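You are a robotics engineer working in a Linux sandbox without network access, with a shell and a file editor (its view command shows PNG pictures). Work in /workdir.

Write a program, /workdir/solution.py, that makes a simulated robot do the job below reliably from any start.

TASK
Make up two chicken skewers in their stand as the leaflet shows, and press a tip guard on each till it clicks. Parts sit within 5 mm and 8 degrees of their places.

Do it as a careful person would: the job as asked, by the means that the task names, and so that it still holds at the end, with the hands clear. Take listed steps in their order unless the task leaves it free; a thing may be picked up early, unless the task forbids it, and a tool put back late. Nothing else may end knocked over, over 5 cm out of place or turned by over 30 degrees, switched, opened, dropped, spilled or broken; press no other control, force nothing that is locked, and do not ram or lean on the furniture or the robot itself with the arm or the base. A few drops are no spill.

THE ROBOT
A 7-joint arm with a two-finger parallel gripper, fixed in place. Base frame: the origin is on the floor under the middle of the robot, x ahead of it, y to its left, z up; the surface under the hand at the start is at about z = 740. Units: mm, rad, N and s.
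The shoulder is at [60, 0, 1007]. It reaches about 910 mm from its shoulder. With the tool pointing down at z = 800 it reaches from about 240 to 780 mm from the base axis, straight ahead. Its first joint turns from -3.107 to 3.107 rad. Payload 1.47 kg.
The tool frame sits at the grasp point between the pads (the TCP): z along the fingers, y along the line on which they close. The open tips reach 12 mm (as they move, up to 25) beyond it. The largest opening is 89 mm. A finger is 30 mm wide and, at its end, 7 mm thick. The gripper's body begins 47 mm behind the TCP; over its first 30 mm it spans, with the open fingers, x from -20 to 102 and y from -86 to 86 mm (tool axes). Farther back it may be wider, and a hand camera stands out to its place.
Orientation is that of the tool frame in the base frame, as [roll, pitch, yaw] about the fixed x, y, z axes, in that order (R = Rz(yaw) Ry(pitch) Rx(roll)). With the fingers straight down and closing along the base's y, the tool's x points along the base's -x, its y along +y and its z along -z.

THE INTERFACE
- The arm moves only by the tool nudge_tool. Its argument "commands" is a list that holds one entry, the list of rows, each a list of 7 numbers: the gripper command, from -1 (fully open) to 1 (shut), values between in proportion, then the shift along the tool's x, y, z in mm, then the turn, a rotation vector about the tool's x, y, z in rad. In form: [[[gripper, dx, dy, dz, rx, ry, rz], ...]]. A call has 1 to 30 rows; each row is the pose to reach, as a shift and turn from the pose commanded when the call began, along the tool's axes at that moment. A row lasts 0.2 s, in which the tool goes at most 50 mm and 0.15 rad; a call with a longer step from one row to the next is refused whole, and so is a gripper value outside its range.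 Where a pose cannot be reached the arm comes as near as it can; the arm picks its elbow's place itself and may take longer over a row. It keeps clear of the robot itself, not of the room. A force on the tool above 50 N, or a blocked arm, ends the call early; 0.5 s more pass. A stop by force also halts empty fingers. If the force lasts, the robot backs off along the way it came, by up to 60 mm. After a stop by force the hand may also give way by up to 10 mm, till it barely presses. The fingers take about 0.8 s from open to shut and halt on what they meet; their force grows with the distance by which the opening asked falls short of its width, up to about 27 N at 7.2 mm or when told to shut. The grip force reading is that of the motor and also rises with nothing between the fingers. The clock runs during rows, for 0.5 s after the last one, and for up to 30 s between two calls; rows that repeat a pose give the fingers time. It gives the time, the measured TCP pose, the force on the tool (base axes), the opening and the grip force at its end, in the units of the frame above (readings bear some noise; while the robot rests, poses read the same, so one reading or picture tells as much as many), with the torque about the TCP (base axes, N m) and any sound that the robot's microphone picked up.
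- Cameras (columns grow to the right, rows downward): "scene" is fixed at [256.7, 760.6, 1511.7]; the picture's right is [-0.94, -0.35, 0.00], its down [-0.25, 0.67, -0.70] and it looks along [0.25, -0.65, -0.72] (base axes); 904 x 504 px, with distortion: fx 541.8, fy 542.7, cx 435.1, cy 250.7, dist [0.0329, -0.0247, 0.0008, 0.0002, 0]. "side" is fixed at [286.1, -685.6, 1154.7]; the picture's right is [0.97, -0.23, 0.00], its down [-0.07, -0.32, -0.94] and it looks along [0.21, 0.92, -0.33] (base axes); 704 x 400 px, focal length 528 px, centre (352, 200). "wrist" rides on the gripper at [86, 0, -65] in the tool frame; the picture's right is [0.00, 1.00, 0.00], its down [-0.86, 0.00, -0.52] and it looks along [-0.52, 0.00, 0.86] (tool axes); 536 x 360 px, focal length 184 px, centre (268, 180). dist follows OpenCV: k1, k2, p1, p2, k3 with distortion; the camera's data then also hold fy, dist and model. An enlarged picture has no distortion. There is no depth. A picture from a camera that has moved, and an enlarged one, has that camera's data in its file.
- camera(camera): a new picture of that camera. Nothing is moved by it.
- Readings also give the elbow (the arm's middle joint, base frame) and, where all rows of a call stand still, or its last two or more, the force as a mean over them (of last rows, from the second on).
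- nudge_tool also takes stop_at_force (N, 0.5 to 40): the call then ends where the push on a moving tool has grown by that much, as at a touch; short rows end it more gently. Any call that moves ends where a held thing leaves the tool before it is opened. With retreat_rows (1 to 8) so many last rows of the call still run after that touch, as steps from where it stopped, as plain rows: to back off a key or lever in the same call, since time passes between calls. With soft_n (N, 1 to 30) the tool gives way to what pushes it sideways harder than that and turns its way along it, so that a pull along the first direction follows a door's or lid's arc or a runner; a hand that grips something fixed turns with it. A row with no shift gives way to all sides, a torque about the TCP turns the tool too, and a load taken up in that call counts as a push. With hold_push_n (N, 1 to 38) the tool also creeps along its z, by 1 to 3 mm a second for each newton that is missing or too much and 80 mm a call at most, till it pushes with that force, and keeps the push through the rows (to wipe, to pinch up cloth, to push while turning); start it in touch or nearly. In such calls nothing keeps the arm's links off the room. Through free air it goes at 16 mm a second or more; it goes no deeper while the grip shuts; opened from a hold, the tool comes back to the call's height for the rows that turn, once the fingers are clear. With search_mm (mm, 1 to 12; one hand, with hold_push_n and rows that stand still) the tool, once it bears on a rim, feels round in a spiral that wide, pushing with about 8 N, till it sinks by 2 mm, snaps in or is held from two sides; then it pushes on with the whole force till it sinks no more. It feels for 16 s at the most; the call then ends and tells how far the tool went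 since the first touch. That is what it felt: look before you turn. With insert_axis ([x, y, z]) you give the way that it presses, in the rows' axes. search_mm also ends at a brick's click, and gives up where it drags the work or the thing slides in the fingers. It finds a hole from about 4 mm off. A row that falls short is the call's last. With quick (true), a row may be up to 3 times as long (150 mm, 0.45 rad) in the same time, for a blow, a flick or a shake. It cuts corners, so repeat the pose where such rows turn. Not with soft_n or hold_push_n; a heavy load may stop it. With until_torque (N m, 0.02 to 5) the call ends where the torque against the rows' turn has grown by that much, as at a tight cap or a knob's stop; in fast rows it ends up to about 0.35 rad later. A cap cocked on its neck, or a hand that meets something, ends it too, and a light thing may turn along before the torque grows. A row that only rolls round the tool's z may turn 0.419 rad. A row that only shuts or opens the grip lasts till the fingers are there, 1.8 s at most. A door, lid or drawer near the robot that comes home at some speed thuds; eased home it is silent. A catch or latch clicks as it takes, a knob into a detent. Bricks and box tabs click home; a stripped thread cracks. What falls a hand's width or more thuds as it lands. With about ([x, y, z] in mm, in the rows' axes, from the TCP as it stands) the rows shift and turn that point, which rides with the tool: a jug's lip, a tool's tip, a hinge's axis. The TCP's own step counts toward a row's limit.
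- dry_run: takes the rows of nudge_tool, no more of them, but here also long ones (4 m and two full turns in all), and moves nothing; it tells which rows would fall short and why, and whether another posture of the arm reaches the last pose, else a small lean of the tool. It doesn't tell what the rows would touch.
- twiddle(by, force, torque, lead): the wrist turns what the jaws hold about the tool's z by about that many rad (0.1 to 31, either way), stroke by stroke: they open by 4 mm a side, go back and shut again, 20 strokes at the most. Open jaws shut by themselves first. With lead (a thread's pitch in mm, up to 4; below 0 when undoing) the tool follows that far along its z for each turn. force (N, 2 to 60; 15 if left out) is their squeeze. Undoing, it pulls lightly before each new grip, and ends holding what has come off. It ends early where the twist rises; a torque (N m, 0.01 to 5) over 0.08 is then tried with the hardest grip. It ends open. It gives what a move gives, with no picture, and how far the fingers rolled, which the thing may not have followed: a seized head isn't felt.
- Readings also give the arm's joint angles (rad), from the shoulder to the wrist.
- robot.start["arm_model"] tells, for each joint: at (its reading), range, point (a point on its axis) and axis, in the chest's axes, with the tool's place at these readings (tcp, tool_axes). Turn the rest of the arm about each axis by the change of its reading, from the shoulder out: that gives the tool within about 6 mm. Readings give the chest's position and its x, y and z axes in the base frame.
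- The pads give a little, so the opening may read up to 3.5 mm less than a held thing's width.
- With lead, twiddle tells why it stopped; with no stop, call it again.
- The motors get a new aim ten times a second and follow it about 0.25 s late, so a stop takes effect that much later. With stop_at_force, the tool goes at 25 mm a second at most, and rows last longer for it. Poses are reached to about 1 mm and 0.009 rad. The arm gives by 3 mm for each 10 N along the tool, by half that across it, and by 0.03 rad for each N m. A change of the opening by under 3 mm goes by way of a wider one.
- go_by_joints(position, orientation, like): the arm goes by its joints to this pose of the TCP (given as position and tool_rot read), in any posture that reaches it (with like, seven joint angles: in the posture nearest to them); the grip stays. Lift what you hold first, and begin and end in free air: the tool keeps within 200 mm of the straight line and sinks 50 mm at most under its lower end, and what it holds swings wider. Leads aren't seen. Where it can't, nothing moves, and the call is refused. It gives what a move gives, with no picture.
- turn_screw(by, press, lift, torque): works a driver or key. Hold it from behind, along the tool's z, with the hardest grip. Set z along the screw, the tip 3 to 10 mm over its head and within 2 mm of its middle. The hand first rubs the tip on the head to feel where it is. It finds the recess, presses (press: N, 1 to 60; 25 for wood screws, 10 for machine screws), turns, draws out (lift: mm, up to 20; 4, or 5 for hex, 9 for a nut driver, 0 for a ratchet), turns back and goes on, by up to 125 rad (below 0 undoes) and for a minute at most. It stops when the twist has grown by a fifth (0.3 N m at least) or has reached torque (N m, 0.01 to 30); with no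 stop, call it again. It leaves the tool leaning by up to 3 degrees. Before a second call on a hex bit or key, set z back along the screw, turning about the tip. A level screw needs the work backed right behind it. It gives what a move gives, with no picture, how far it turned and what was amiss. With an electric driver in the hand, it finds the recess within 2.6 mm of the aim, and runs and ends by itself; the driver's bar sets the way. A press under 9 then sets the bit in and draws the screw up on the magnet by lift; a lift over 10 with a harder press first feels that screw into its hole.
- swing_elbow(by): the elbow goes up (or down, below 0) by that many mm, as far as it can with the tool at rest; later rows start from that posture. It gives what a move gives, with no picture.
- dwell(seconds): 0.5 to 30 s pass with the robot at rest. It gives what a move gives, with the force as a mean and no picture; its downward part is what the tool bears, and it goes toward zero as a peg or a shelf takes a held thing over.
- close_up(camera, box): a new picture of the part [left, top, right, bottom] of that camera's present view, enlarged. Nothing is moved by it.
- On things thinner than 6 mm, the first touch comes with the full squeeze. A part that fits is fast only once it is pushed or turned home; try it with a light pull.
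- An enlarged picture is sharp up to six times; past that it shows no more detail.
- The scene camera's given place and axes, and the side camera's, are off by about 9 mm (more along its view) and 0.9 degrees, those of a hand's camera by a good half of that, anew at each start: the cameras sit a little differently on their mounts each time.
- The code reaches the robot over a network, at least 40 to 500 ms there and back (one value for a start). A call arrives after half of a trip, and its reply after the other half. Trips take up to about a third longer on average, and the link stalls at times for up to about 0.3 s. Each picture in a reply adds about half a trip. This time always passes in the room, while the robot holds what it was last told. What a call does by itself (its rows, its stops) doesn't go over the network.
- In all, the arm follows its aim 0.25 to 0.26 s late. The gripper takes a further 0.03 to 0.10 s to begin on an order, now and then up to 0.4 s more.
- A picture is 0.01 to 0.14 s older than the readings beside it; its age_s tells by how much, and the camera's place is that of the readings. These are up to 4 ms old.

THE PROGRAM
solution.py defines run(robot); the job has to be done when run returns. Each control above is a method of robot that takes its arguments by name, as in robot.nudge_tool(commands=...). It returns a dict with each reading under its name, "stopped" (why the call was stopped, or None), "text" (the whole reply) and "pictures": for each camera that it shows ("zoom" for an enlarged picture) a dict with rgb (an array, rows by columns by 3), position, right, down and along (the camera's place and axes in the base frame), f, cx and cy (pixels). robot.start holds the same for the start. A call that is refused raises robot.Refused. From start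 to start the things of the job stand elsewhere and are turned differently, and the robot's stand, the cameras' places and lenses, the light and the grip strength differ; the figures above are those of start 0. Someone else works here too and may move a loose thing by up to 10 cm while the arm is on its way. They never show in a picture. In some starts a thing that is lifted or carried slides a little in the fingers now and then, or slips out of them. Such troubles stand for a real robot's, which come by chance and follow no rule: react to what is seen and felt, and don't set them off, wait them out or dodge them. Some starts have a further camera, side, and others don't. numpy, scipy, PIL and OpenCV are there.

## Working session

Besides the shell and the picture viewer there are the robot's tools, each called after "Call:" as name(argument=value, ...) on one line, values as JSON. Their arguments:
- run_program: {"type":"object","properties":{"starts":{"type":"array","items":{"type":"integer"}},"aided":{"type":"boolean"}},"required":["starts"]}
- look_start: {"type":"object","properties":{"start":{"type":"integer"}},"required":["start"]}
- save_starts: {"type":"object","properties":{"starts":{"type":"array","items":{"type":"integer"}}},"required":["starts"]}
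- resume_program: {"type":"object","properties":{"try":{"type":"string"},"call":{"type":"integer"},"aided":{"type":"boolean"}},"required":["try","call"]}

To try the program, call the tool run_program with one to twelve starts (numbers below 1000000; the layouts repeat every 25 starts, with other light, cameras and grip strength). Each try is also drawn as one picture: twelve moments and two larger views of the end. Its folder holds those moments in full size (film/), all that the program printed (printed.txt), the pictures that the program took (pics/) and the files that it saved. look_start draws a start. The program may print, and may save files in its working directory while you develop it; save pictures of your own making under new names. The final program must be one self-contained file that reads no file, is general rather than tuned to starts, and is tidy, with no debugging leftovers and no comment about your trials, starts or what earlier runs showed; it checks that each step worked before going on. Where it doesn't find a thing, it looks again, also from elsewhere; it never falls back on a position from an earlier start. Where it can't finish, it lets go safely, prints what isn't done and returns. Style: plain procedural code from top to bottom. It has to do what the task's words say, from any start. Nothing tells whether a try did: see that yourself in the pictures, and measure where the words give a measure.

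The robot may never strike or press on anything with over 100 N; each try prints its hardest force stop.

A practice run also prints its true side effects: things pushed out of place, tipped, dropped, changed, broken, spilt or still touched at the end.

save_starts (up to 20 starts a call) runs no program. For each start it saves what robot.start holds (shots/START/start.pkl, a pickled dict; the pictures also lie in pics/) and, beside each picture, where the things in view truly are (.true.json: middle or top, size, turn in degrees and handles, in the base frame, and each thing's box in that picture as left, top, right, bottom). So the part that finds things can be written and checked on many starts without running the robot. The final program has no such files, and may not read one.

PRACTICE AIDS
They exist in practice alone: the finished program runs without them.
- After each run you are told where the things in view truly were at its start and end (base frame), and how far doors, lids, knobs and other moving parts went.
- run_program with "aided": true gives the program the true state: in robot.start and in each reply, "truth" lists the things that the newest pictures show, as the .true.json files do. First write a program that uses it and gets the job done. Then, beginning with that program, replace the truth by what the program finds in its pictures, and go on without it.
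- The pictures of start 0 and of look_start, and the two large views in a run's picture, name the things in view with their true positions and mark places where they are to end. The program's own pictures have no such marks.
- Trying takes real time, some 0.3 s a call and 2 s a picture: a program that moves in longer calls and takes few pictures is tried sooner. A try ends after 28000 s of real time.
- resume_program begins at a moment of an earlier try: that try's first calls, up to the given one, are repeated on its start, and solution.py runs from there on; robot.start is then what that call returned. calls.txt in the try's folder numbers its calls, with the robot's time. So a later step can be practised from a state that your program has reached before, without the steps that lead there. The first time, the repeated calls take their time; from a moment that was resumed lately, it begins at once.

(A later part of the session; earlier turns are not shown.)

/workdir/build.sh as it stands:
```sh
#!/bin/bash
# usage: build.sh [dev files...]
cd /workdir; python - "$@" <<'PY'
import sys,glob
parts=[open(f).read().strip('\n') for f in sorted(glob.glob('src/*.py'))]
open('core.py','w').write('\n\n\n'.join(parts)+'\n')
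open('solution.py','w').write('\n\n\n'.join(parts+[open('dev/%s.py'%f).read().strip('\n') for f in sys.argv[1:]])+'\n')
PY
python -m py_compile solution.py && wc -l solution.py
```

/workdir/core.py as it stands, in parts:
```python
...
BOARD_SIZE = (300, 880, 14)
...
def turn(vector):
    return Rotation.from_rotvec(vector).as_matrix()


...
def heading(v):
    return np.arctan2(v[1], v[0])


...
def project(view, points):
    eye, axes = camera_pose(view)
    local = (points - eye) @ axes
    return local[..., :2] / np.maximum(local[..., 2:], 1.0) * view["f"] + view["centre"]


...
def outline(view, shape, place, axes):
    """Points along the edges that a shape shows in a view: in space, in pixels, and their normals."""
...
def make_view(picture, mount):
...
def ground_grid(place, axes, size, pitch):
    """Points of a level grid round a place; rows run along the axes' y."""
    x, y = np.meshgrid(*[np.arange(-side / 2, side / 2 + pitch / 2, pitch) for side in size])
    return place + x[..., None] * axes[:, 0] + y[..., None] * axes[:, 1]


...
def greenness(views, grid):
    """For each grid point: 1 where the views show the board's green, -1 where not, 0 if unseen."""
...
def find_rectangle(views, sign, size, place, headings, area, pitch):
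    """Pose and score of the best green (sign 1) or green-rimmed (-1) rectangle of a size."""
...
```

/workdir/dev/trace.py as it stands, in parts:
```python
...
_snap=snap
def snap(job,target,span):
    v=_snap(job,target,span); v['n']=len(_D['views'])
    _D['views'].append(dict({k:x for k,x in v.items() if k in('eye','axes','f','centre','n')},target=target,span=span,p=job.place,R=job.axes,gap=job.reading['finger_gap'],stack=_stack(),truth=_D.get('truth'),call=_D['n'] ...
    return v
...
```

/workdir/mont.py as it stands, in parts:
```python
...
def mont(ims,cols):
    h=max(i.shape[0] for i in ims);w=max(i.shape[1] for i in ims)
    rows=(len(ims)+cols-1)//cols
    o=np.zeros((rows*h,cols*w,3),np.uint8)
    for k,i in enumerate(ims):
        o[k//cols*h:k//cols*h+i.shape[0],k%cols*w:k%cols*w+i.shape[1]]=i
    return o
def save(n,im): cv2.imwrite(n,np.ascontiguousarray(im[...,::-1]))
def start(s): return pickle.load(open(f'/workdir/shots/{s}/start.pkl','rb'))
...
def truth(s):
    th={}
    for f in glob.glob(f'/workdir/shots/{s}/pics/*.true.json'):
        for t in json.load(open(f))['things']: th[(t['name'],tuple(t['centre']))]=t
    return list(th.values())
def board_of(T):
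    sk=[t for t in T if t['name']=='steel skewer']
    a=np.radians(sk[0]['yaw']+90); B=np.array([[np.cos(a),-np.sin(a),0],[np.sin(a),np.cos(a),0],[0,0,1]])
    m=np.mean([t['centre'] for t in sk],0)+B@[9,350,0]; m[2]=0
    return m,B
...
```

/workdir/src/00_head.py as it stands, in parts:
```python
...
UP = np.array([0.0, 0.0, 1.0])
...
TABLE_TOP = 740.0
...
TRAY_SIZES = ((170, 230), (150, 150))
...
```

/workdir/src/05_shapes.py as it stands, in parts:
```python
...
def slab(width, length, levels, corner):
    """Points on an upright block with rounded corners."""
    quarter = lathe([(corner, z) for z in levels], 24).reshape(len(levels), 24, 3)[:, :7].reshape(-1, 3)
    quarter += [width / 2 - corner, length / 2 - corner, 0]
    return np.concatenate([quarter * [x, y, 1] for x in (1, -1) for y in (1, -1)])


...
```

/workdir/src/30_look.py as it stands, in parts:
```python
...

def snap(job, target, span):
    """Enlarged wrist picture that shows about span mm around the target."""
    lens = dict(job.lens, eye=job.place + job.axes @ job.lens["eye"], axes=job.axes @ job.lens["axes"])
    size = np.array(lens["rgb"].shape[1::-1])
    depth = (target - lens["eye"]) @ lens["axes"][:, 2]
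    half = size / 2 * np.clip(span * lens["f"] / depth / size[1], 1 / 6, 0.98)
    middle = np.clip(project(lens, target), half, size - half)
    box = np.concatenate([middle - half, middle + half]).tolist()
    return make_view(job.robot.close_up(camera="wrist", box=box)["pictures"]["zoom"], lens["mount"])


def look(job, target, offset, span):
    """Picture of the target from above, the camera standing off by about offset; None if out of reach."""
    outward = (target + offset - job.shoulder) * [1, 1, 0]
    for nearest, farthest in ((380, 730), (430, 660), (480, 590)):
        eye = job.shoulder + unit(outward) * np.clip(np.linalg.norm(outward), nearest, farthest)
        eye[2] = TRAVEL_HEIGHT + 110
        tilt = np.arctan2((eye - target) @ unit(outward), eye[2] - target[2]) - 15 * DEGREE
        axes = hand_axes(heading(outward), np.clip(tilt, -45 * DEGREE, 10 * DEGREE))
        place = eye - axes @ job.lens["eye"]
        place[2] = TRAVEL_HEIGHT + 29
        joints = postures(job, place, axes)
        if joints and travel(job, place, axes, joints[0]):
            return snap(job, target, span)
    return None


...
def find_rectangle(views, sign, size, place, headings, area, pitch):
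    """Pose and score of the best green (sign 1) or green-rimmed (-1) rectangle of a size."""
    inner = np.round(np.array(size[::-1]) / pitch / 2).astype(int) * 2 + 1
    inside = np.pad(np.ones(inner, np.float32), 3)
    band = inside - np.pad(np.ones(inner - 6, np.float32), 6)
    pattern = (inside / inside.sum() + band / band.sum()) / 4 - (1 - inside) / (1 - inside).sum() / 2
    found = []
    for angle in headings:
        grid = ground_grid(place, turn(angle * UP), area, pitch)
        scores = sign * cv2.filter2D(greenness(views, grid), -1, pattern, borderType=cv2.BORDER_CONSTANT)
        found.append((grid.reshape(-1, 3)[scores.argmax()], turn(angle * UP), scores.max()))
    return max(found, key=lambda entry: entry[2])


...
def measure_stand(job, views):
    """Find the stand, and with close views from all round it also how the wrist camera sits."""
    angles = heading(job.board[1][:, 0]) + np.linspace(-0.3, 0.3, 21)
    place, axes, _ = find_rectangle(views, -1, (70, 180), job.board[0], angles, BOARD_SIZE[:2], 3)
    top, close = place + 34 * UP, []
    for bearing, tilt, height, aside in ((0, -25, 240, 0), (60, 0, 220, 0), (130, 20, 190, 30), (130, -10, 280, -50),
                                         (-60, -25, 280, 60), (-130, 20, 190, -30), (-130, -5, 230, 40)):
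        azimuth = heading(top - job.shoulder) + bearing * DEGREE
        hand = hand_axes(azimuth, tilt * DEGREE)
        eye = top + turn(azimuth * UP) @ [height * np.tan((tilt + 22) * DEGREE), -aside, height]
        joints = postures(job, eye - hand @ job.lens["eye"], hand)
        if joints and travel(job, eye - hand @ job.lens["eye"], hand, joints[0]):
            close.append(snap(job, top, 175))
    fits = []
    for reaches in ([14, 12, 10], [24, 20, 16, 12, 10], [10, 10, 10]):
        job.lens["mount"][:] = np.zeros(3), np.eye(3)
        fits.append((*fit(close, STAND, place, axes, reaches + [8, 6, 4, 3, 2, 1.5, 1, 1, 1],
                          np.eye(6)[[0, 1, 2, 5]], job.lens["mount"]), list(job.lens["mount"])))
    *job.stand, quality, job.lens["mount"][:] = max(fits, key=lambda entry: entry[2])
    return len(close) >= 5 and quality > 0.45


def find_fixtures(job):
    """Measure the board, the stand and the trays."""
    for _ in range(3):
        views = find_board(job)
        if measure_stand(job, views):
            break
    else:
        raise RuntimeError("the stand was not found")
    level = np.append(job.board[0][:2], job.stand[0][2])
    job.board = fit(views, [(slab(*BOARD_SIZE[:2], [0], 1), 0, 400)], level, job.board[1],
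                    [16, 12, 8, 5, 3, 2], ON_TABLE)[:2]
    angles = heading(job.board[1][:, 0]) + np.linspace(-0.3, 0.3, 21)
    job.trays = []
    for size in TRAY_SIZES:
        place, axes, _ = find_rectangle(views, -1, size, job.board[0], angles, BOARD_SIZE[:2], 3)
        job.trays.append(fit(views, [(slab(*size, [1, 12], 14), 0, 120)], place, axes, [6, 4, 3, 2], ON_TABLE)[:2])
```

Call:
run_program(starts=[103,104,105,106,108,109,110,113,114,116,118,121], aided=true)

```text
start 103: the program crashed; ended at 68 s after 40 calls; force stops 0; side effects: none; picture: runs/011_start103/film.png
truly, at the start (base frame, mm): steel skewer middle [510.0, 255.0, 771.0], turned -45.0 degrees; chicken cube middle [258.0, 412.0, 766.0], turned 98.0 degrees; green pepper ring middle [335.0, 239.0, 763.0], turned -16.0 degrees; chicken cube middle [365.0, 543.0, 766.0], turned 87.0 degrees; cherry tomato middle [285.0, 368.0, 766.0], turned -133.0 degrees; chicken cube middle [53.0, 476.0, 755.0], turned -142.0 degrees; steel skewer middle [552.0, 213.0, 771.0], turned -45.0 degrees; chicken cube middle [214.0, 479.0, 766.0], turned -177.0 degrees; green pepper ring middle [552.0, 416.0, 763.0], turned 71.0 degrees; chicken cube middle [163.0, 619.0, 770.0], turned 84.0 degrees; cherry tomato middle [274.0, 311.0, 766.0], turned 72.0 degrees; chicken cube middle [322.0, 593.0, 766.0], turned 116.0 degrees; tip guard middle [146.0, 405.0, 749.0], turned 21.0 degrees; tip guard middle [593.0, 349.0, 763.0], turned -144.0 degrees; steel vegetable tray middle [453.0, 368.0, 760.0], turned -45.0 degrees
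truly, at the end (base frame, mm): steel skewer middle [510.0, 255.0, 771.0], turned -45.0 degrees; chicken cube middle [258.0, 412.0, 766.0], turned 98.0 degrees; green pepper ring middle [335.0, 239.0, 763.0], turned -16.0 degrees; chicken cube middle [365.0, 543.0, 766.0], turned 87.0 degrees; cherry tomato middle [285.0, 368.0, 766.0], turned -133.0 degrees; chicken cube middle [53.0, 476.0, 755.0], turned -142.0 degrees; steel skewer middle [552.0, 213.0, 771.0], turned -45.0 degrees; chicken cube middle [214.0, 479.0, 766.0], turned -177.0 degrees; green pepper ring middle [552.0, 416.0, 763.0], turned 71.0 degrees; chicken cube middle [163.0, 619.0, 770.0], turned 84.0 degrees; cherry tomato middle [274.0, 311.0, 766.0], turned 72.0 degrees; chicken cube middle [322.0, 593.0, 766.0], turned 116.0 degrees; tip guard middle [146.0, 405.0, 749.0], turned 21.0 degrees; tip guard middle [593.0, 349.0, 763.0], turned -144.0 degrees
Traceback (most recent call last):
  File "solution.py", line 431, in run
    find_fixtures(job)
    ~~~~~~~~~~~~~^^^^^
  File "solution.py", line 366, in find_fixtures
    views = find_board(job)
  File "solution.py", line 338, in find_board
    raise RuntimeError("the board was not found")
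RuntimeError: the board was not found

start 104: the program crashed; ended at 64 s after 40 calls; force stops 0; side effects: none; picture: runs/011_start104/film.png
truly, at the start (base frame, mm): steel skewer middle [441.0, -130.0, 771.0], turned -90.0 degrees; chicken cube middle [324.0, 101.0, 766.0], turned -136.0 degrees; green pepper ring middle [559.0, 137.0, 763.0], turned -35.0 degrees; chicken cube middle [500.0, 373.0, 770.0], turned -56.0 degrees; cherry tomato middle [389.0, 108.0, 766.0], turned -38.0 degrees; chicken cube middle [351.0, 211.0, 766.0], turned -8.0 degrees; steel skewer middle [441.0, -190.0, 771.0], turned -90.0 degrees; chicken cube middle [356.0, 161.0, 766.0], turned 10.0 degrees; green pepper ring middle [281.0, -232.0, 752.0], turned -88.0 degrees; chicken cube middle [553.0, 215.0, 766.0], turned 39.0 degrees; cherry tomato middle [286.0, 202.0, 752.0], turned 163.0 degrees; chicken cube middle [314.0, 361.0, 766.0], turned 113.0 degrees; tip guard middle [375.0, 265.0, 763.0], turned -37.0 degrees; tip guard middle [282.0, -2.0, 749.0], turned 51.0 degrees; steel vegetable tray middle [480.0, -10.0, 760.0], turned -90.0 degrees; skewer stand middle [470.0, 190.0, 771.0], turned -90.0 degrees
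truly, at the end (base frame, mm): steel skewer middle [441.0, -130.0, 771.0], turned -90.0 degrees; chicken cube middle [324.0, 101.0, 766.0], turned -136.0 degrees; green pepper ring middle [559.0, 137.0, 763.0], turned -35.0 degrees; chicken cube middle [500.0, 373.0, 770.0], turned -56.0 degrees; cherry tomato middle [389.0, 108.0, 766.0], turned -38.0 degrees; chicken cube middle [351.0, 211.0, 766.0], turned -8.0 degrees; steel skewer middle [441.0, -190.0, 771.0], turned -90.0 degrees; chicken cube middle [356.0, 161.0, 766.0], turned 10.0 degrees; green pepper ring middle [281.0, -232.0, 752.0], turned -88.0 degrees; chicken cube middle [553.0, 215.0, 766.0], turned 39.0 degrees; cherry tomato middle [286.0, 202.0, 752.0], turned 163.0 degrees; chicken cube middle [314.0, 361.0, 766.0], turned 113.0 degrees; tip guard middle [375.0, 265.0, 763.0], turned -37.0 degrees; tip guard middle [282.0, -2.0, 749.0], turned 51.0 degrees
Traceback (most recent call last):
  File "solution.py", line 431, in run
    find_fixtures(job)
    ~~~~~~~~~~~~~^^^^^
  File "solution.py", line 366, in find_fixtures
    views = find_board(job)
  File "solution.py", line 338, in find_board
    raise RuntimeError("the board was not found")
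RuntimeError: the board was not found

start 105: the program crashed; ended at 76 s after 40 calls; force stops 0; side effects: none; picture: runs/011_start105/film.png
truly, at the start (base frame, mm): steel skewer middle [591.0, -80.0, 771.0], turned -90.0 degrees; chicken cube middle [711.0, 201.0, 766.0], turned 158.0 degrees; green pepper ring middle [528.0, -217.0, 749.0], turned 64.0 degrees; chicken cube middle [551.0, 353.0, 766.0], turned -71.0 degrees; cherry tomato middle [508.0, 85.0, 766.0], turned 10.0 degrees; chicken cube middle [484.0, 411.0, 766.0], turned 35.0 degrees; steel skewer middle [591.0, -140.0, 771.0], turned -90.0 degrees; chicken cube middle [700.0, 336.0, 766.0], turned 47.0 degrees; green pepper ring middle [494.0, 191.0, 763.0], turned -61.0 degrees; chicken cube middle [467.0, 499.0, 766.0], turned 107.0 degrees; cherry tomato middle [501.0, 302.0, 766.0], turned 125.0 degrees; chicken cube middle [475.0, 596.0, 766.0], turned -50.0 degrees; tip guard middle [428.0, -49.0, 749.0], turned 146.0 degrees; tip guard middle [471.0, -21.0, 763.0], turned -22.0 degrees; long green board middle [600.0, 240.0, 756.0], turned -90.0 degrees; skewer stand middle [620.0, 240.0, 771.0], turned -90.0 degrees
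truly, at the end (base frame, mm): steel skewer middle [591.0, -80.0, 771.0], turned -90.0 degrees; chicken cube middle [711.0, 201.0, 766.0], turned 158.0 degrees; green pepper ring middle [528.0, -217.0, 749.0], turned 64.0 degrees; chicken cube middle [551.0, 353.0, 766.0], turned -71.0 degrees; cherry tomato middle [508.0, 85.0, 766.0], turned 10.0 degrees; chicken cube middle [484.0, 411.0, 766.0], turned 35.0 degrees; steel skewer middle [591.0, -140.0, 771.0], turned -90.0 degrees; chicken cube middle [700.0, 336.0, 766.0], turned 47.0 degrees; green pepper ring middle [494.0, 191.0, 763.0], turned -61.0 degrees; chicken cube middle [467.0, 499.0, 766.0], turned 107.0 degrees; cherry tomato middle [501.0, 302.0, 766.0], turned 125.0 degrees; chicken cube middle [475.0, 596.0, 766.0], turned -50.0 degrees; tip guard middle [428.0, -49.0, 749.0], turned 146.0 degrees; tip guard middle [471.0, -21.0, 763.0], turned -22.0 degrees
Traceback (most recent call last):
  File "solution.py", line 431, in run
    find_fixtures(job)
    ~~~~~~~~~~~~~^^^^^
  File "solution.py", line 366, in find_fixtures
    views = find_board(job)
  File "solution.py", line 338, in find_board
    raise RuntimeError("the board was not found")
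RuntimeError: the board was not found

start 106: the program crashed; ended at 59 s after 40 calls; force stops 0; side effects: none; picture: runs/011_start106/film.png
truly, at the start (base frame, mm): steel skewer middle [441.0, -230.0, 771.0], turned -90.0 degrees; chicken cube middle [382.0, 128.0, 766.0], turned 161.0 degrees; green pepper ring middle [374.0, 24.0, 763.0], turned 69.0 degrees; chicken cube middle [306.0, 342.0, 766.0], turned 151.0 degrees; cherry tomato middle [570.0, -230.0, 766.0], turned 112.0 degrees; chicken cube middle [569.0, 113.0, 766.0], turned -57.0 degrees; steel skewer middle [441.0, -290.0, 771.0], turned -90.0 degrees; chicken cube middle [495.0, 210.0, 766.0], turned 179.0 degrees; green pepper ring middle [388.0, -112.0, 763.0], turned -79.0 degrees; chicken cube middle [394.0, 210.0, 766.0], turned 90.0 degrees; cherry tomato middle [570.0, -110.0, 767.0], turned 104.0 degrees; chicken cube middle [318.0, 283.0, 766.0], turned -44.0 degrees; tip guard middle [302.0, -196.0, 763.0], turned -103.0 degrees; tip guard middle [285.0, -137.0, 749.0], turned -55.0 degrees; skewer stand middle [470.0, 90.0, 771.0], turned -90.0 degrees; long green board middle [450.0, 90.0, 756.0], turned -90.0 degrees
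truly, at the end (base frame, mm): steel skewer middle [441.0, -230.0, 771.0], turned -90.0 degrees; chicken cube middle [382.0, 128.0, 766.0], turned 161.0 degrees; green pepper ring middle [374.0, 24.0, 763.0], turned 69.0 degrees; chicken cube middle [306.0, 342.0, 766.0], turned 151.0 degrees; cherry tomato middle [570.0, -230.0, 766.0], turned 112.0 degrees; chicken cube middle [569.0, 113.0, 766.0], turned -57.0 degrees; steel skewer middle [441.0, -290.0, 771.0], turned -90.0 degrees; chicken cube middle [495.0, 210.0, 766.0], turned 179.0 degrees; green pepper ring middle [388.0, -112.0, 763.0], turned -79.0 degrees; chicken cube middle [394.0, 210.0, 766.0], turned 90.0 degrees; cherry tomato middle [570.0, -110.0, 767.0], turned 104.0 degrees; chicken cube middle [318.0, 283.0, 766.0], turned -44.0 degrees; tip guard middle [302.0, -196.0, 763.0], turned -103.0 degrees; tip guard middle [285.0, -137.0, 749.0], turned -55.0 degrees
Traceback (most recent call last):
  File "solution.py", line 431, in run
    find_fixtures(job)
    ~~~~~~~~~~~~~^^^^^
  File "solution.py", line 366, in find_fixtures
    views = find_board(job)
  File "solution.py", line 338, in find_board
    raise RuntimeError("the board was not found")
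RuntimeError: the board was not found

start 108: the program crashed; ended at 68 s after 40 calls; force stops 0; side effects: none; picture: runs/011_start108/film.png
truly, at the start (base frame, mm): steel skewer middle [510.0, 255.0, 771.0], turned -45.0 degrees; chicken cube middle [410.0, 553.0, 766.0], turned 168.0 degrees; green pepper ring middle [268.0, 424.0, 763.0], turned 133.0 degrees; chicken cube middle [278.0, 617.0, 766.0], turned -137.0 degrees; cherry tomato middle [501.0, 478.0, 766.0], turned -46.0 degrees; chicken cube middle [8.0, 597.0, 766.0], turned 169.0 degrees; steel skewer middle [552.0, 213.0, 771.0], turned -45.0 degrees; chicken cube middle [90.0, 521.0, 766.0], turned -28.0 degrees; green pepper ring middle [378.0, 306.0, 763.0], turned -151.0 degrees; chicken cube middle [92.0, 737.0, 770.0], turned -52.0 degrees; cherry tomato middle [247.0, 347.0, 766.0], turned 60.0 degrees; chicken cube middle [136.0, 499.0, 766.0], turned -65.0 degrees; tip guard middle [380.0, 157.0, 749.0], turned 129.0 degrees; tip guard middle [175.0, 479.0, 763.0], turned -137.0 degrees; skewer stand middle [304.0, 502.0, 771.0], turned -45.0 degrees; long green board middle [290.0, 488.0, 756.0], turned -45.0 degrees
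truly, at the end (base frame, mm): steel skewer middle [510.0, 255.0, 771.0], turned -45.0 degrees; chicken cube middle [410.0, 553.0, 766.0], turned 168.0 degrees; green pepper ring middle [268.0, 424.0, 763.0], turned 133.0 degrees; chicken cube middle [278.0, 617.0, 766.0], turned -137.0 degrees; cherry tomato middle [501.0, 478.0, 766.0], turned -46.0 degrees; chicken cube middle [8.0, 597.0, 766.0], turned 169.0 degrees; steel skewer middle [552.0, 213.0, 771.0], turned -45.0 degrees; chicken cube middle [90.0, 521.0, 766.0], turned -28.0 degrees; green pepper ring middle [378.0, 306.0, 763.0], turned -151.0 degrees; chicken cube middle [92.0, 737.0, 770.0], turned -52.0 degrees; cherry tomato middle [247.0, 347.0, 766.0], turned 60.0 degrees; chicken cube middle [136.0, 499.0, 766.0], turned -65.0 degrees; tip guard middle [380.0, 157.0, 749.0], turned 129.0 degrees; tip guard middle [175.0, 479.0, 763.0], turned -137.0 degrees
Traceback (most recent call last):
  File "solution.py", line 431, in run
    find_fixtures(job)
    ~~~~~~~~~~~~~^^^^^
  File "solution.py", line 366, in find_fixtures
    views = find_board(job)
  File "solution.py", line 338, in find_board
    raise RuntimeError("the board was not found")
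RuntimeError: the board was not found

start 109: the program crashed; ended at 68 s after 40 calls; force stops 0; side effects: none; picture: runs/011_start109/film.png
truly, at the start (base frame, mm): steel skewer middle [441.0, -80.0, 771.0], turned -90.0 degrees; chicken cube middle [576.0, 293.0, 766.0], turned 81.0 degrees; green pepper ring middle [449.0, -198.0, 763.0], turned -137.0 degrees; chicken cube middle [372.0, 81.0, 766.0], turned 150.0 degrees; cherry tomato middle [367.0, 2.0, 766.0], turned -155.0 degrees; chicken cube middle [397.0, 319.0, 766.0], turned -67.0 degrees; steel skewer middle [441.0, -140.0, 771.0], turned -90.0 degrees; chicken cube middle [383.0, 246.0, 766.0], turned 154.0 degrees; green pepper ring middle [350.0, 176.0, 763.0], turned -148.0 degrees; chicken cube middle [328.0, 565.0, 766.0], turned -40.0 degrees; cherry tomato middle [398.0, 176.0, 766.0], turned 179.0 degrees; chicken cube middle [307.0, 459.0, 766.0], turned -130.0 degrees; tip guard middle [284.0, -13.0, 749.0], turned 45.0 degrees; tip guard middle [328.0, 218.0, 763.0], turned 153.0 degrees; steel vegetable tray middle [480.0, 40.0, 760.0], turned -90.0 degrees; skewer stand middle [470.0, 240.0, 771.0], turned -90.0 degrees
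truly, at the end (base frame, mm): steel skewer middle [441.0, -80.0, 771.0], turned -90.0 degrees; chicken cube middle [576.0, 293.0, 766.0], turned 81.0 degrees; green pepper ring middle [449.0, -198.0, 763.0], turned -137.0 degrees; chicken cube middle [372.0, 81.0, 766.0], turned 150.0 degrees; cherry tomato middle [367.0, 2.0, 766.0], turned -155.0 degrees; chicken cube middle [397.0, 319.0, 766.0], turned -67.0 degrees; steel skewer middle [441.0, -140.0, 771.0], turned -90.0 degrees; chicken cube middle [383.0, 246.0, 766.0], turned 154.0 degrees; green pepper ring middle [350.0, 176.0, 763.0], turned -148.0 degrees; chicken cube middle [328.0, 565.0, 766.0], turned -40.0 degrees; cherry tomato middle [398.0, 176.0, 766.0], turned 179.0 degrees; chicken cube middle [307.0, 459.0, 766.0], turned -130.0 degrees; tip guard middle [284.0, -13.0, 749.0], turned 45.0 degrees; tip guard middle [328.0, 218.0, 763.0], turned 153.0 degrees
Traceback (most recent call last):
  File "solution.py", line 431, in run
    find_fixtures(job)
    ~~~~~~~~~~~~~^^^^^
  File "solution.py", line 366, in find_fixtures
    views = find_board(job)
  File "solution.py", line 338, in find_board
    raise RuntimeError("the board was not found")
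RuntimeError: the board was not found

start 110: the program crashed; ended at 64 s after 40 calls; force stops 0; side effects: none; picture: runs/011_start110/film.png
truly, at the start (base frame, mm): steel skewer middle [441.0, -230.0, 771.0], turned -90.0 degrees; chicken cube middle [569.0, 57.0, 766.0], turned 67.0 degrees; green pepper ring middle [407.0, -375.0, 752.0], turned -7.0 degrees; chicken cube middle [368.0, 31.0, 766.0], turned 164.0 degrees; cherry tomato middle [471.0, -94.0, 770.0], turned -166.0 degrees; chicken cube middle [312.0, 65.0, 766.0], turned -47.0 degrees; steel skewer middle [441.0, -290.0, 771.0], turned -90.0 degrees; chicken cube middle [391.0, 135.0, 766.0], turned -115.0 degrees; green pepper ring middle [362.0, -152.0, 763.0], turned 132.0 degrees; chicken cube middle [486.0, 406.0, 770.0], turned -97.0 degrees; cherry tomato middle [305.0, -79.0, 766.0], turned -12.0 degrees; chicken cube middle [315.0, 177.0, 766.0], turned 175.0 degrees; tip guard middle [287.0, -1.0, 749.0], turned 163.0 degrees; tip guard middle [366.0, -33.0, 763.0], turned -93.0 degrees; steel meat tray middle [450.0, 340.0, 760.0], turned -90.0 degrees; skewer stand middle [470.0, 90.0, 771.0], turned -90.0 degrees
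truly, at the end (base frame, mm): steel skewer middle [441.0, -230.0, 771.0], turned -90.0 degrees; chicken cube middle [569.0, 57.0, 766.0], turned 67.0 degrees; green pepper ring middle [407.0, -375.0, 752.0], turned -7.0 degrees; chicken cube middle [368.0, 31.0, 766.0], turned 164.0 degrees; cherry tomato middle [471.0, -94.0, 770.0], turned -166.0 degrees; chicken cube middle [312.0, 65.0, 766.0], turned -47.0 degrees; steel skewer middle [441.0, -290.0, 771.0], turned -90.0 degrees; chicken cube middle [391.0, 135.0, 766.0], turned -115.0 degrees; green pepper ring middle [362.0, -152.0, 763.0], turned 132.0 degrees; chicken cube middle [486.0, 406.0, 770.0], turned -97.0 degrees; cherry tomato middle [305.0, -79.0, 766.0], turned -12.0 degrees; chicken cube middle [315.0, 177.0, 766.0], turned 175.0 degrees; tip guard middle [287.0, -1.0, 749.0], turned 163.0 degrees; tip guard middle [366.0, -33.0, 763.0], turned -93.0 degrees
Traceback (most recent call last):
  File "solution.py", line 431, in run
    find_fixtures(job)
    ~~~~~~~~~~~~~^^^^^
  File "solution.py", line 366, in find_fixtures
    views = find_board(job)
  File "solution.py", line 338, in find_board
    raise RuntimeError("the board was not found")
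RuntimeError: the board was not found

start 113: the program crashed; ended at 63 s after 40 calls; force stops 0; side effects: none; picture: runs/011_start113/film.png
truly, at the start (base frame, mm): steel skewer middle [474.0, 291.0, 771.0], turned -45.0 degrees; chicken cube middle [226.0, 418.0, 766.0], turned 152.0 degrees; green pepper ring middle [431.0, 548.0, 763.0], turned 112.0 degrees; chicken cube middle [333.0, 644.0, 766.0], turned 11.0 degrees; cherry tomato middle [444.0, 129.0, 766.0], turned -74.0 degrees; chicken cube middle [277.0, 624.0, 766.0], turned -68.0 degrees; steel skewer middle [517.0, 248.0, 771.0], turned -45.0 degrees; chicken cube middle [38.0, 550.0, 766.0], turned -61.0 degrees; green pepper ring middle [273.0, 300.0, 763.0], turned -29.0 degrees; chicken cube middle [-11.0, 619.0, 766.0], turned -54.0 degrees; cherry tomato middle [166.0, 460.0, 766.0], turned -52.0 degrees; chicken cube middle [103.0, 633.0, 770.0], turned 66.0 degrees; tip guard middle [356.0, 535.0, 763.0], turned 37.0 degrees; tip guard middle [542.0, 161.0, 749.0], turned 158.0 degrees; skewer stand middle [269.0, 537.0, 771.0], turned -45.0 degrees; long green board middle [255.0, 523.0, 756.0], turned -45.0 degrees
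truly, at the end (base frame, mm): steel skewer middle [474.0, 291.0, 771.0], turned -45.0 degrees; chicken cube middle [226.0, 418.0, 766.0], turned 152.0 degrees; green pepper ring middle [431.0, 548.0, 763.0], turned 112.0 degrees; chicken cube middle [333.0, 644.0, 766.0], turned 11.0 degrees; cherry tomato middle [444.0, 129.0, 766.0], turned -74.0 degrees; chicken cube middle [277.0, 624.0, 766.0], turned -68.0 degrees; steel skewer middle [517.0, 248.0, 771.0], turned -45.0 degrees; chicken cube middle [38.0, 550.0, 766.0], turned -61.0 degrees; green pepper ring middle [273.0, 300.0, 763.0], turned -29.0 degrees; chicken cube middle [-11.0, 619.0, 766.0], turned -54.0 degrees; cherry tomato middle [166.0, 460.0, 766.0], turned -52.0 degrees; chicken cube middle [103.0, 633.0, 770.0], turned 66.0 degrees; tip guard middle [356.0, 535.0, 763.0], turned 37.0 degrees; tip guard middle [542.0, 161.0, 749.0], turned 158.0 degrees
Traceback (most recent call last):
  File "solution.py", line 431, in run
    find_fixtures(job)
    ~~~~~~~~~~~~~^^^^^
  File "solution.py", line 366, in find_fixtures
    views = find_board(job)
  File "solution.py", line 338, in find_board
    raise RuntimeError("the board was not found")
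RuntimeError: the board was not found

start 114: the program crashed; ended at 76 s after 40 calls; force stops 0; side effects: none; picture: runs/011_start114/film.png
truly, at the start (base frame, mm): steel skewer middle [474.0, 291.0, 771.0], turned -45.0 degrees; chicken cube middle [166.0, 600.0, 766.0], turned -142.0 degrees; green pepper ring middle [291.0, 339.0, 763.0], turned -165.0 degrees; chicken cube middle [288.0, 428.0, 766.0], turned 39.0 degrees; cherry tomato middle [277.0, 656.0, 766.0], turned -172.0 degrees; chicken cube middle [-11.0, 610.0, 766.0], turned -143.0 degrees; steel skewer middle [517.0, 248.0, 771.0], turned -45.0 degrees; chicken cube middle [72.0, 557.0, 766.0], turned -49.0 degrees; green pepper ring middle [289.0, 258.0, 749.0], turned -66.0 degrees; chicken cube middle [151.0, 528.0, 766.0], turned 86.0 degrees; cherry tomato middle [562.0, 212.0, 766.0], turned 11.0 degrees; chicken cube middle [311.0, 611.0, 766.0], turned 48.0 degrees; tip guard middle [512.0, 127.0, 749.0], turned -86.0 degrees; tip guard middle [368.0, 565.0, 763.0], turned -25.0 degrees; skewer stand middle [269.0, 537.0, 771.0], turned -45.0 degrees; long green board middle [255.0, 523.0, 756.0], turned -45.0 degrees
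truly, at the end (base frame, mm): steel skewer middle [474.0, 291.0, 771.0], turned -45.0 degrees; chicken cube middle [166.0, 600.0, 766.0], turned -142.0 degrees; green pepper ring middle [291.0, 339.0, 763.0], turned -165.0 degrees; chicken cube middle [288.0, 428.0, 766.0], turned 39.0 degrees; cherry tomato middle [277.0, 656.0, 766.0], turned -172.0 degrees; chicken cube middle [-11.0, 610.0, 766.0], turned -143.0 degrees; steel skewer middle [517.0, 248.0, 771.0], turned -45.0 degrees; chicken cube middle [72.0, 557.0, 766.0], turned -49.0 degrees; green pepper ring middle [289.0, 258.0, 749.0], turned -66.0 degrees; chicken cube middle [151.0, 528.0, 766.0], turned 86.0 degrees; cherry tomato middle [562.0, 212.0, 766.0], turned 11.0 degrees; chicken cube middle [311.0, 611.0, 766.0], turned 48.0 degrees; tip guard middle [512.0, 127.0, 749.0], turned -86.0 degrees; tip guard middle [368.0, 565.0, 763.0], turned -25.0 degrees
Traceback (most recent call last):
  File "solution.py", line 431, in run
    find_fixtures(job)
    ~~~~~~~~~~~~~^^^^^
  File "solution.py", line 366, in find_fixtures
    views = find_board(job)
  File "solution.py", line 338, in find_board
    raise RuntimeError("the board was not found")
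RuntimeError: the board was not found

start 116: the program ran to its end; ended at 56 s after 47 calls; force stops 0; side effects: none; picture: runs/011_start116/film.png
truly, at the start (base frame, mm): steel skewer middle [441.0, -230.0, 771.0], turned -90.0 degrees; chicken cube middle [372.0, 6.0, 766.0], turned -136.0 degrees; green pepper ring middle [393.0, 73.0, 763.0], turned 172.0 degrees; chicken cube middle [283.0, 152.0, 758.0], turned 80.0 degrees; cherry tomato middle [463.0, -86.0, 770.0], turned -82.0 degrees; chicken cube middle [486.0, 340.0, 770.0], turned -2.0 degrees; steel skewer middle [441.0, -290.0, 771.0], turned -90.0 degrees; chicken cube middle [318.0, 101.0, 766.0], turned -172.0 degrees; green pepper ring middle [282.0, -260.0, 752.0], turned 89.0 degrees; chicken cube middle [450.0, 254.0, 770.0], turned -177.0 degrees; cherry tomato middle [322.0, 206.0, 766.0], turned 68.0 degrees; chicken cube middle [320.0, 430.0, 766.0], turned -50.0 degrees; tip guard middle [316.0, -299.0, 763.0], turned -6.0 degrees; tip guard middle [446.0, -365.0, 749.0], turned 16.0 degrees; skewer stand middle [470.0, 90.0, 771.0], turned -90.0 degrees; long green board middle [450.0, 90.0, 756.0], turned -90.0 degrees
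truly, at the end (base frame, mm): steel skewer middle [441.0, -230.0, 771.0], turned -90.0 degrees; chicken cube middle [372.0, 6.0, 766.0], turned -136.0 degrees; green pepper ring middle [393.0, 73.0, 763.0], turned 172.0 degrees; chicken cube middle [283.0, 152.0, 758.0], turned 80.0 degrees; cherry tomato middle [463.0, -86.0, 770.0], turned -82.0 degrees; chicken cube middle [486.0, 340.0, 770.0], turned -2.0 degrees; steel skewer middle [441.0, -290.0, 771.0], turned -90.0 degrees; chicken cube middle [318.0, 101.0, 766.0], turned -172.0 degrees; green pepper ring middle [282.0, -260.0, 752.0], turned 89.0 degrees; chicken cube middle [450.0, 254.0, 770.0], turned -177.0 degrees; cherry tomato middle [322.0, 206.0, 766.0], turned 68.0 degrees; chicken cube middle [320.0, 430.0, 766.0], turned -50.0 degrees; tip guard middle [316.0, -299.0, 763.0], turned -6.0 degrees; tip guard middle [446.0, -365.0, 749.0], turned 16.0 degrees; skewer stand middle [470.0, 90.0, 771.0], turned -90.0 degrees; long green board middle [450.0, 90.0, 756.0], turned -90.0 degrees
cpu 3 [469.26  90.42 754.52] [-1.56 -0.85 11.36]

start 118: the program crashed; ended at 65 s after 40 calls; force stops 0; side effects: none; picture: runs/011_start118/film.png
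truly, at the start (base frame, mm): steel skewer middle [397.0, -439.0, 771.0], turned -135.0 degrees; chicken cube middle [732.0, -65.0, 770.0], turned -160.0 degrees; green pepper ring middle [389.0, -359.0, 763.0], turned 156.0 degrees; chicken cube middle [492.0, -167.0, 766.0], turned -171.0 degrees; cherry tomato middle [278.0, -482.0, 766.0], turned -43.0 degrees; chicken cube middle [757.0, -263.0, 766.0], turned 147.0 degrees; steel skewer middle [354.0, -482.0, 771.0], turned -135.0 degrees; chicken cube middle [671.0, 6.0, 766.0], turned -122.0 degrees; green pepper ring middle [387.0, -228.0, 754.0], turned 41.0 degrees; chicken cube middle [878.0, -21.0, 770.0], turned -142.0 degrees; cherry tomato middle [552.0, -206.0, 766.0], turned 134.0 degrees; chicken cube middle [646.0, -88.0, 766.0], turned 1.0 degrees; tip guard middle [617.0, -443.0, 763.0], turned 105.0 degrees; tip guard middle [339.0, -308.0, 763.0], turned -171.0 degrees; skewer stand middle [643.0, -233.0, 771.0], turned -135.0 degrees; long green board middle [629.0, -219.0, 756.0], turned -135.0 degrees
truly, at the end (base frame, mm): steel skewer middle [397.0, -439.0, 771.0], turned -135.0 degrees; chicken cube middle [732.0, -65.0, 770.0], turned -160.0 degrees; green pepper ring middle [389.0, -359.0, 763.0], turned 156.0 degrees; chicken cube middle [492.0, -167.0, 766.0], turned -171.0 degrees; cherry tomato middle [278.0, -482.0, 766.0], turned -43.0 degrees; chicken cube middle [757.0, -263.0, 766.0], turned 147.0 degrees; steel skewer middle [354.0, -482.0, 771.0], turned -135.0 degrees; chicken cube middle [671.0, 6.0, 766.0], turned -122.0 degrees; green pepper ring middle [387.0, -228.0, 754.0], turned 41.0 degrees; chicken cube middle [878.0, -21.0, 770.0], turned -142.0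 degrees; cherry tomato middle [552.0, -206.0, 766.0], turned 134.0 degrees; chicken cube middle [646.0, -88.0, 766.0], turned 1.0 degrees; tip guard middle [617.0, -443.0, 763.0], turned 105.0 degrees; tip guard middle [339.0, -308.0, 763.0], turned -171.0 degrees
Traceback (most recent call last):
  File "solution.py", line 431, in run
    find_fixtures(job)
    ~~~~~~~~~~~~~^^^^^
  File "solution.py", line 366, in find_fixtures
    views = find_board(job)
  File "solution.py", line 338, in find_board
    raise RuntimeError("the board was not found")
RuntimeError: the board was not found

start 121: the program crashed; ended at 62 s after 40 calls; force stops 0; side effects: none; picture: runs/011_start121/film.png
truly, at the start (base frame, mm): steel skewer middle [441.0, -80.0, 771.0], turned -90.0 degrees; chicken cube middle [546.0, 260.0, 766.0], turned 131.0 degrees; green pepper ring middle [361.0, -10.0, 763.0], turned -10.0 degrees; chicken cube middle [372.0, 348.0, 766.0], turned -103.0 degrees; cherry tomato middle [326.0, 198.0, 766.0], turned -106.0 degrees; chicken cube middle [320.0, 395.0, 766.0], turned -39.0 degrees; steel skewer middle [441.0, -140.0, 771.0], turned -90.0 degrees; chicken cube middle [339.0, 250.0, 766.0], turned 178.0 degrees; green pepper ring middle [572.0, 94.0, 763.0], turned 85.0 degrees; chicken cube middle [561.0, 311.0, 766.0], turned -73.0 degrees; cherry tomato middle [380.0, 107.0, 766.0], turned 0.0 degrees; chicken cube middle [326.0, 473.0, 766.0], turned -156.0 degrees; tip guard middle [545.0, 199.0, 763.0], turned 110.0 degrees; tip guard middle [281.0, 234.0, 749.0], turned -110.0 degrees; steel vegetable tray middle [480.0, 40.0, 760.0], turned -90.0 degrees; skewer stand middle [470.0, 240.0, 771.0],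 turned -90.0 degrees
truly, at the end (base frame, mm): steel skewer middle [441.0, -80.0, 771.0], turned -90.0 degrees; chicken cube middle [546.0, 260.0, 766.0], turned 131.0 degrees; green pepper ring middle [361.0, -10.0, 763.0], turned -10.0 degrees; chicken cube middle [372.0, 348.0, 766.0], turned -103.0 degrees; cherry tomato middle [326.0, 198.0, 766.0], turned -106.0 degrees; chicken cube middle [320.0, 395.0, 766.0], turned -39.0 degrees; steel skewer middle [441.0, -140.0, 771.0], turned -90.0 degrees; chicken cube middle [339.0, 250.0, 766.0], turned 178.0 degrees; green pepper ring middle [572.0, 94.0, 763.0], turned 85.0 degrees; chicken cube middle [561.0, 311.0, 766.0], turned -73.0 degrees; cherry tomato middle [380.0, 107.0, 766.0], turned 0.0 degrees; chicken cube middle [326.0, 473.0, 766.0], turned -156.0 degrees; tip guard middle [545.0, 199.0, 763.0], turned 110.0 degrees; tip guard middle [281.0, 234.0, 749.0], turned -110.0 degrees
Traceback (most recent call last):
  File "solution.py", line 431, in run
    find_fixtures(job)
    ~~~~~~~~~~~~~^^^^^
  File "solution.py", line 366, in find_fixtures
    views = find_board(job)
  File "solution.py", line 338, in find_board
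    raise RuntimeError("the board was not found")
RuntimeError: the board was not found
```

```bash
cd /workdir && cat > off.py <<'EOF'
from core import *
import core
from mont import mont,save,lab,truth,board_of
import pickle,glob,os,time,sys
np.set_printoptions(precision=2,suppress=True,linewidth=200)
def load(d,pick=None):
    d=d if os.path.isdir(d) else sorted(glob.glob('runs/*_start'+d))[-1]
    D=pickle.load(open(d+'/trace.pkl','rb')); job=SimpleNamespace(**D['job']); job.things=[]; job.skewers=[]
    fs=sorted(glob.glob(d+'/pics/*_zoom.png'),key=lambda f:int(os.path.basename(f).split('_')[0])); V=[]
    for v,f in zip(D['views'],fs):
        if pick and not pick(v): continue
        a=v['axes']; V.append(dict(v,**make_view(dict(rgb=cv2.imread(f)[...,::-1],right=a[:,0],down=a[:,1],along=a[:,2],position=v['eye'],f=v['f'],cx=v['centre'][0]+.5,cy=v['centre'][1]+.5),job.lens['mount'])))
    return job,V,D
def u8(v,g=1): return (np.clip(v['rgb'] if isinstance(v,dict) else v,0,1)**g*255).astype(np.uint8)
def draw(v,shape,p,R,k=1,im=None,g=1,col=(255,0,255)):
    im=cv2.resize(u8(v,g),None,fx=k,fy=k,interpolation=cv2.INTER_CUBIC) if im is None else im
    for u in outline(v,shape,p,R)[1]: cv2.circle(im,tuple(int(round(x)) for x in (u+.5)*k-.5),1,col,-1)
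    return im
def crop(v,p,im,size):
    k=im.shape[1]/v['rgb'].shape[1]; return cv2.getRectSubPix(im,(size,size),tuple(map(float,np.round(np.clip(project(v,p)*k,0,np.array(im.shape[1::-1])-1)))))
EOF
cat > t6.py <<'EOF'
from off import *
ims=[]
for s in (103,104,105,110,118):
    job,V,D=load(str(s)); m,B=board_of(truth(s%25)); m[2]=754
    p,R,q=find_rectangle(V[:3],1,BOARD_SIZE[:2],m,heading(B[:,0])+np.linspace(-.1,.1,21),(600,1300),4); print(s,p-m,q)
    g=greenness(V[:3],ground_grid(m,B,(700,1070),2)).T
    if s in(103,105): ims+=[u8(v) for v in V[:2]]+[u8(np.dstack([g/2+.5]*3))]
save('v/a.png',mont(ims,3))
EOF
python t6.py
```

```text
103 [-12.77  -4.12   0.  ] 0.43915215
104 [12. -2.  0.] 0.47275564
105 [-0.02 -2.    0.  ] 0.4973039
110 [-4.  2.  0.] 0.4779528
118 [-7.08 -1.34  0.  ] 0.49439013
```

View /workdir/v/a.png

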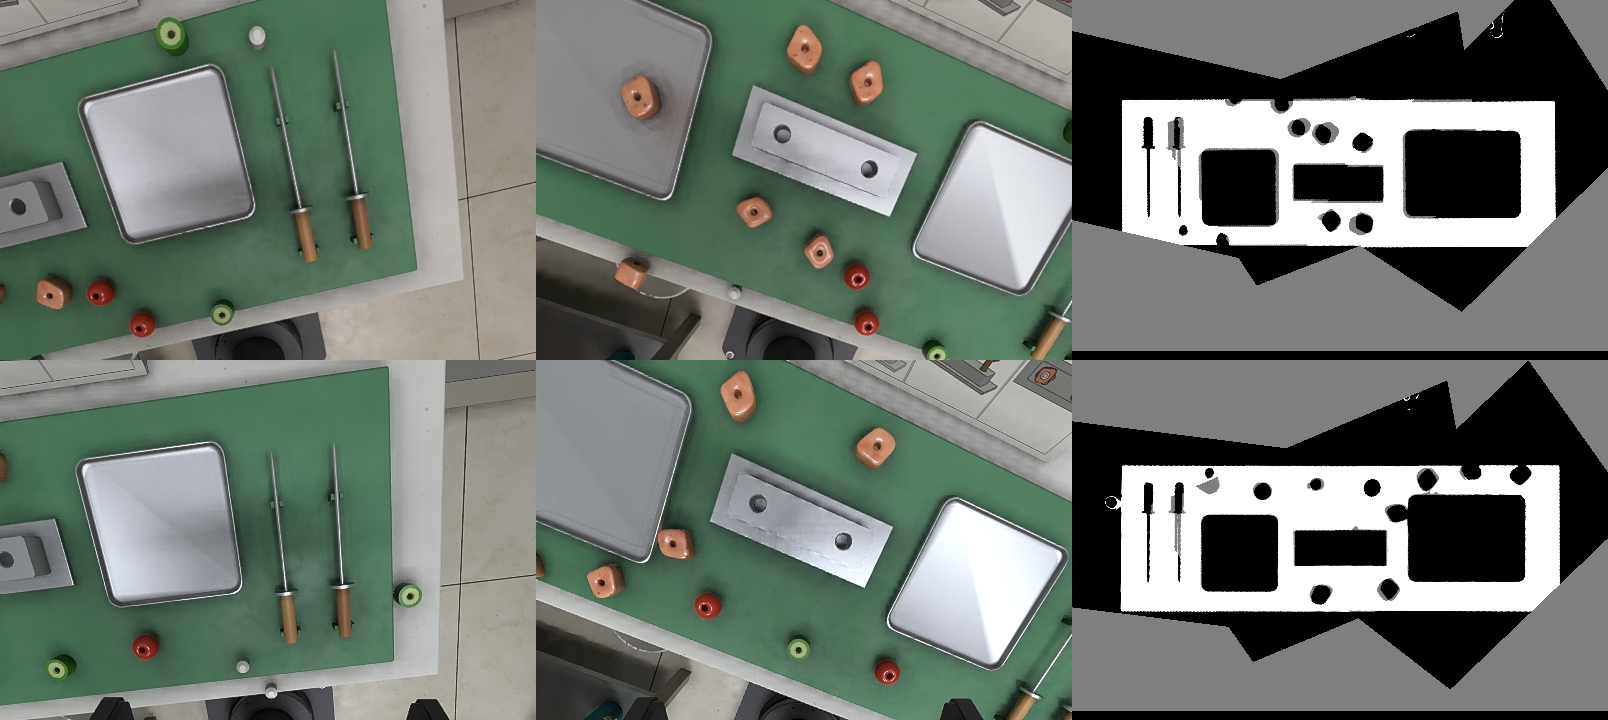

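```bash
cd /workdir && cat > ed.py <<'EOF'
import re,glob
def sub(old,new,files='src/*.py'):
    hits=[f for f in glob.glob('/workdir/'+files) if old in open(f).read()]
    assert len(hits)==1 and open(hits[0]).read().count(old)==1,(old,hits)
    s=open(hits[0]).read(); open(hits[0],'w').write(s.replace(old,new))
def fn(name,new,files='src/*.py'):
    for f in glob.glob('/workdir/'+files):
        s=open(f).read(); m=re.search(r'^def %s\(.*?(?=^\S|\Z)'%name,s,re.S|re.M)
        if m: open(f,'w').write(s[:m.start()]+(new.strip('\n')+'\n\n\n' if new.strip() else '')+s[m.end():]); return
    raise KeyError(name)
EOF
python - <<'EOF'
from ed import *
fn('find_board','''
def find_board(job, pictures):
    """Locate the green board roughly in the pictures, then in wrist views that cover it. Gives those views."""
    centre = job.shoulder * [1, 1, 0] + (TABLE_TOP + BOARD_SIZE[2]) * UP
    views = [make_view(picture, [np.zeros(3), np.eye(3)]) for picture in pictures]
    place, axes = find_rectangle(views, 1, BOARD_SIZE[:2], centre, np.arange(0, np.pi, 0.06), (2200, 2200), 10)
    angles = heading(axes[:, 0] * np.sign(axes[:, 0] @ (place - centre))) + np.linspace(-0.1, 0.1, 11)
    views = [view for view in (look(job, place + y * axes[:, 1], 0, 380) for y in (-300, 0, 300)) if view]
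    job.board = find_rectangle(views, 1, BOARD_SIZE[:2], place, angles, (600, 1300), 6)
    return views
''')
sub('''    for _ in range(3):
        views = find_board(job)
        if measure_stand(job, views):
            break
''','''    pictures = list(job.robot.start["pictures"].values())
    for bearing in (0, 0.8, -0.8, 0):
        views = find_board(job, pictures)
        if measure_stand(job, views):
            break
        look(job, turn(bearing * UP) @ [550, 0, TABLE_TOP], 0, 380)
        pictures += [job.robot.camera(camera=name)["pictures"][name] for name in ("scene", "wrist")]
''')
sub('place, axes, _ = find_rectangle(views, -1, (70','place, axes = find_rectangle(views, -1, (70')
sub('place, axes, _ = find_rectangle(views, -1, size','place, axes = find_rectangle(views, -1, size')
sub('''    return max(found, key=lambda entry: entry[2])
''','''    return max(found, key=lambda entry: entry[2])[:2]
''')
sub('Pose and score of the best','Pose of the best')
sub('inner = np.round(np.array(size[::-1]) / pitch / 2).astype(int) * 2 + 1','inner = np.array(size[::-1]) // (2 * pitch) * 2 + 1')
sub('def snap(job, target, span):','def snap(job, target, span, share=1.0):')
sub('shows about span mm around the target.','shows about span mm around the target, from the upper share of the view.')
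sub('middle = np.clip(project(lens, target), half, size - half)','middle = np.maximum(np.minimum(project(lens, target), size * [1, share] - half), half)')
sub('''            return snap(job, target, span)''','''            return snap(job, target, span, 0.555)''')
sub('def snap(job,target,span):\n    v=_snap(job,target,span)','def snap(job,target,span,*a):\n    v=_snap(job,target,span,*a)','dev/*.py')
EOF
./build.sh trace collect1; cat > t6.py <<'EOF'
from off import *
for s in (103,104,105,106,108,109,110,113,114,118,121):
    job,V,D=load(str(s)); m,B=board_of(truth(s%25)); m[2]=754
    p,R=find_rectangle(V[:3],1,BOARD_SIZE[:2],m,heading(B[:,0])+np.linspace(-.1,.1,11),(600,1300),6)
    print(s,(p-m)@B,[((find_rectangle(V[:3],-1,sz,p,heading(R[:,0])+np.linspace(-.3,.3,21),BOARD_SIZE[:2],3)[0]-m)@B)[:2].round() for sz in ((70,180),*TRAY_SIZES)])
job,V,D=load('116'); m,B=board_of(truth(16)); print([((p-m)@B,round(heading(R[:,0]),3)) for p,R in (job.board,job.stand,*job.trays)])
save('v/a.png',mont([cv2.resize(u8(v),None,fx=.75,fy=.75,interpolation=cv2.INTER_AREA) for v in V[10:]]+[cv2.resize(draw(V[i],[(slab(*TRAY_SIZES[j],[1,12],14),0,120)],*job.trays[j]),None,fx=.75,fy=.75) for i,j in ((0,0),(0,1),(1,1))],4))
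EOF
python t6.py; grep -c REFUSED runs/011_*/trace.txt | tr '\n' ' '
```

```text
436 solution.py
103 [-0.  4.  0.] [array([15., -4.]), array([ -3., 245.]), array([  24., -201.])]
104 [ 6. -2.  0.] [array([27.,  2.]), array([  7., 257.]), array([  39., -202.])]
105 [0. 4. 0.] [array([24.,  2.]), array([  6., 254.]), array([  36., -202.])]
106 [ 0. -2.  0.] [array([21., -1.]), array([  3., 254.]), array([  33., -202.])]
108 [-6.08  3.88  0.  ] [array([12.,  2.]), array([ -8., 251.]), array([  22., -193.])]
109 [ 0. -2.  0.] [array([18., -7.]), array([  3., 245.]), array([  30., -205.])]
110 [0. 4. 0.] [array([21., -1.]), array([  3., 251.]), array([  33., -202.])]
113 [-6. -2.  0.] [array([21., -4.]), array([  3., 248.]), array([  30., -204.])]
114 [-0.04 -2.    0.  ] [array([21., -7.]), array([  5., 245.]), array([  29., -208.])]
118 [-0.04 -2.    0.  ] [array([24., -1.]), array([  5., 251.]), array([  32., -203.])]
121 [6. 4. 0.] [array([24.,  3.]), array([  6., 260.]), array([  36., -200.])]
[(array([ -1.41,  -0.79, 754.52]), np.float64(0.0)), (array([ 19.26,   0.42, 754.52]), np.float64(0.001)), (array([ -0.52, 252.65, 754.52]), np.float64(0.001)), (array([  29.42, -199.68,  754.52]), np.float64(0.001))]
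runs/011_start103/trace.txt:0 runs/011_start104/trace.txt:0 runs/011_start105/trace.txt:0 runs/011_start106/trace.txt:0 runs/011_start108/trace.txt:0 runs/011_start109/trace.txt:0 runs/011_start110/trace.txt:0 runs/011_start113/trace.txt:0 runs/011_start114/trace.txt:0 runs/011_start116/trace.txt:0 runs/011_start118/trace.txt:0 runs/011_start121/trace.txt:0 
```

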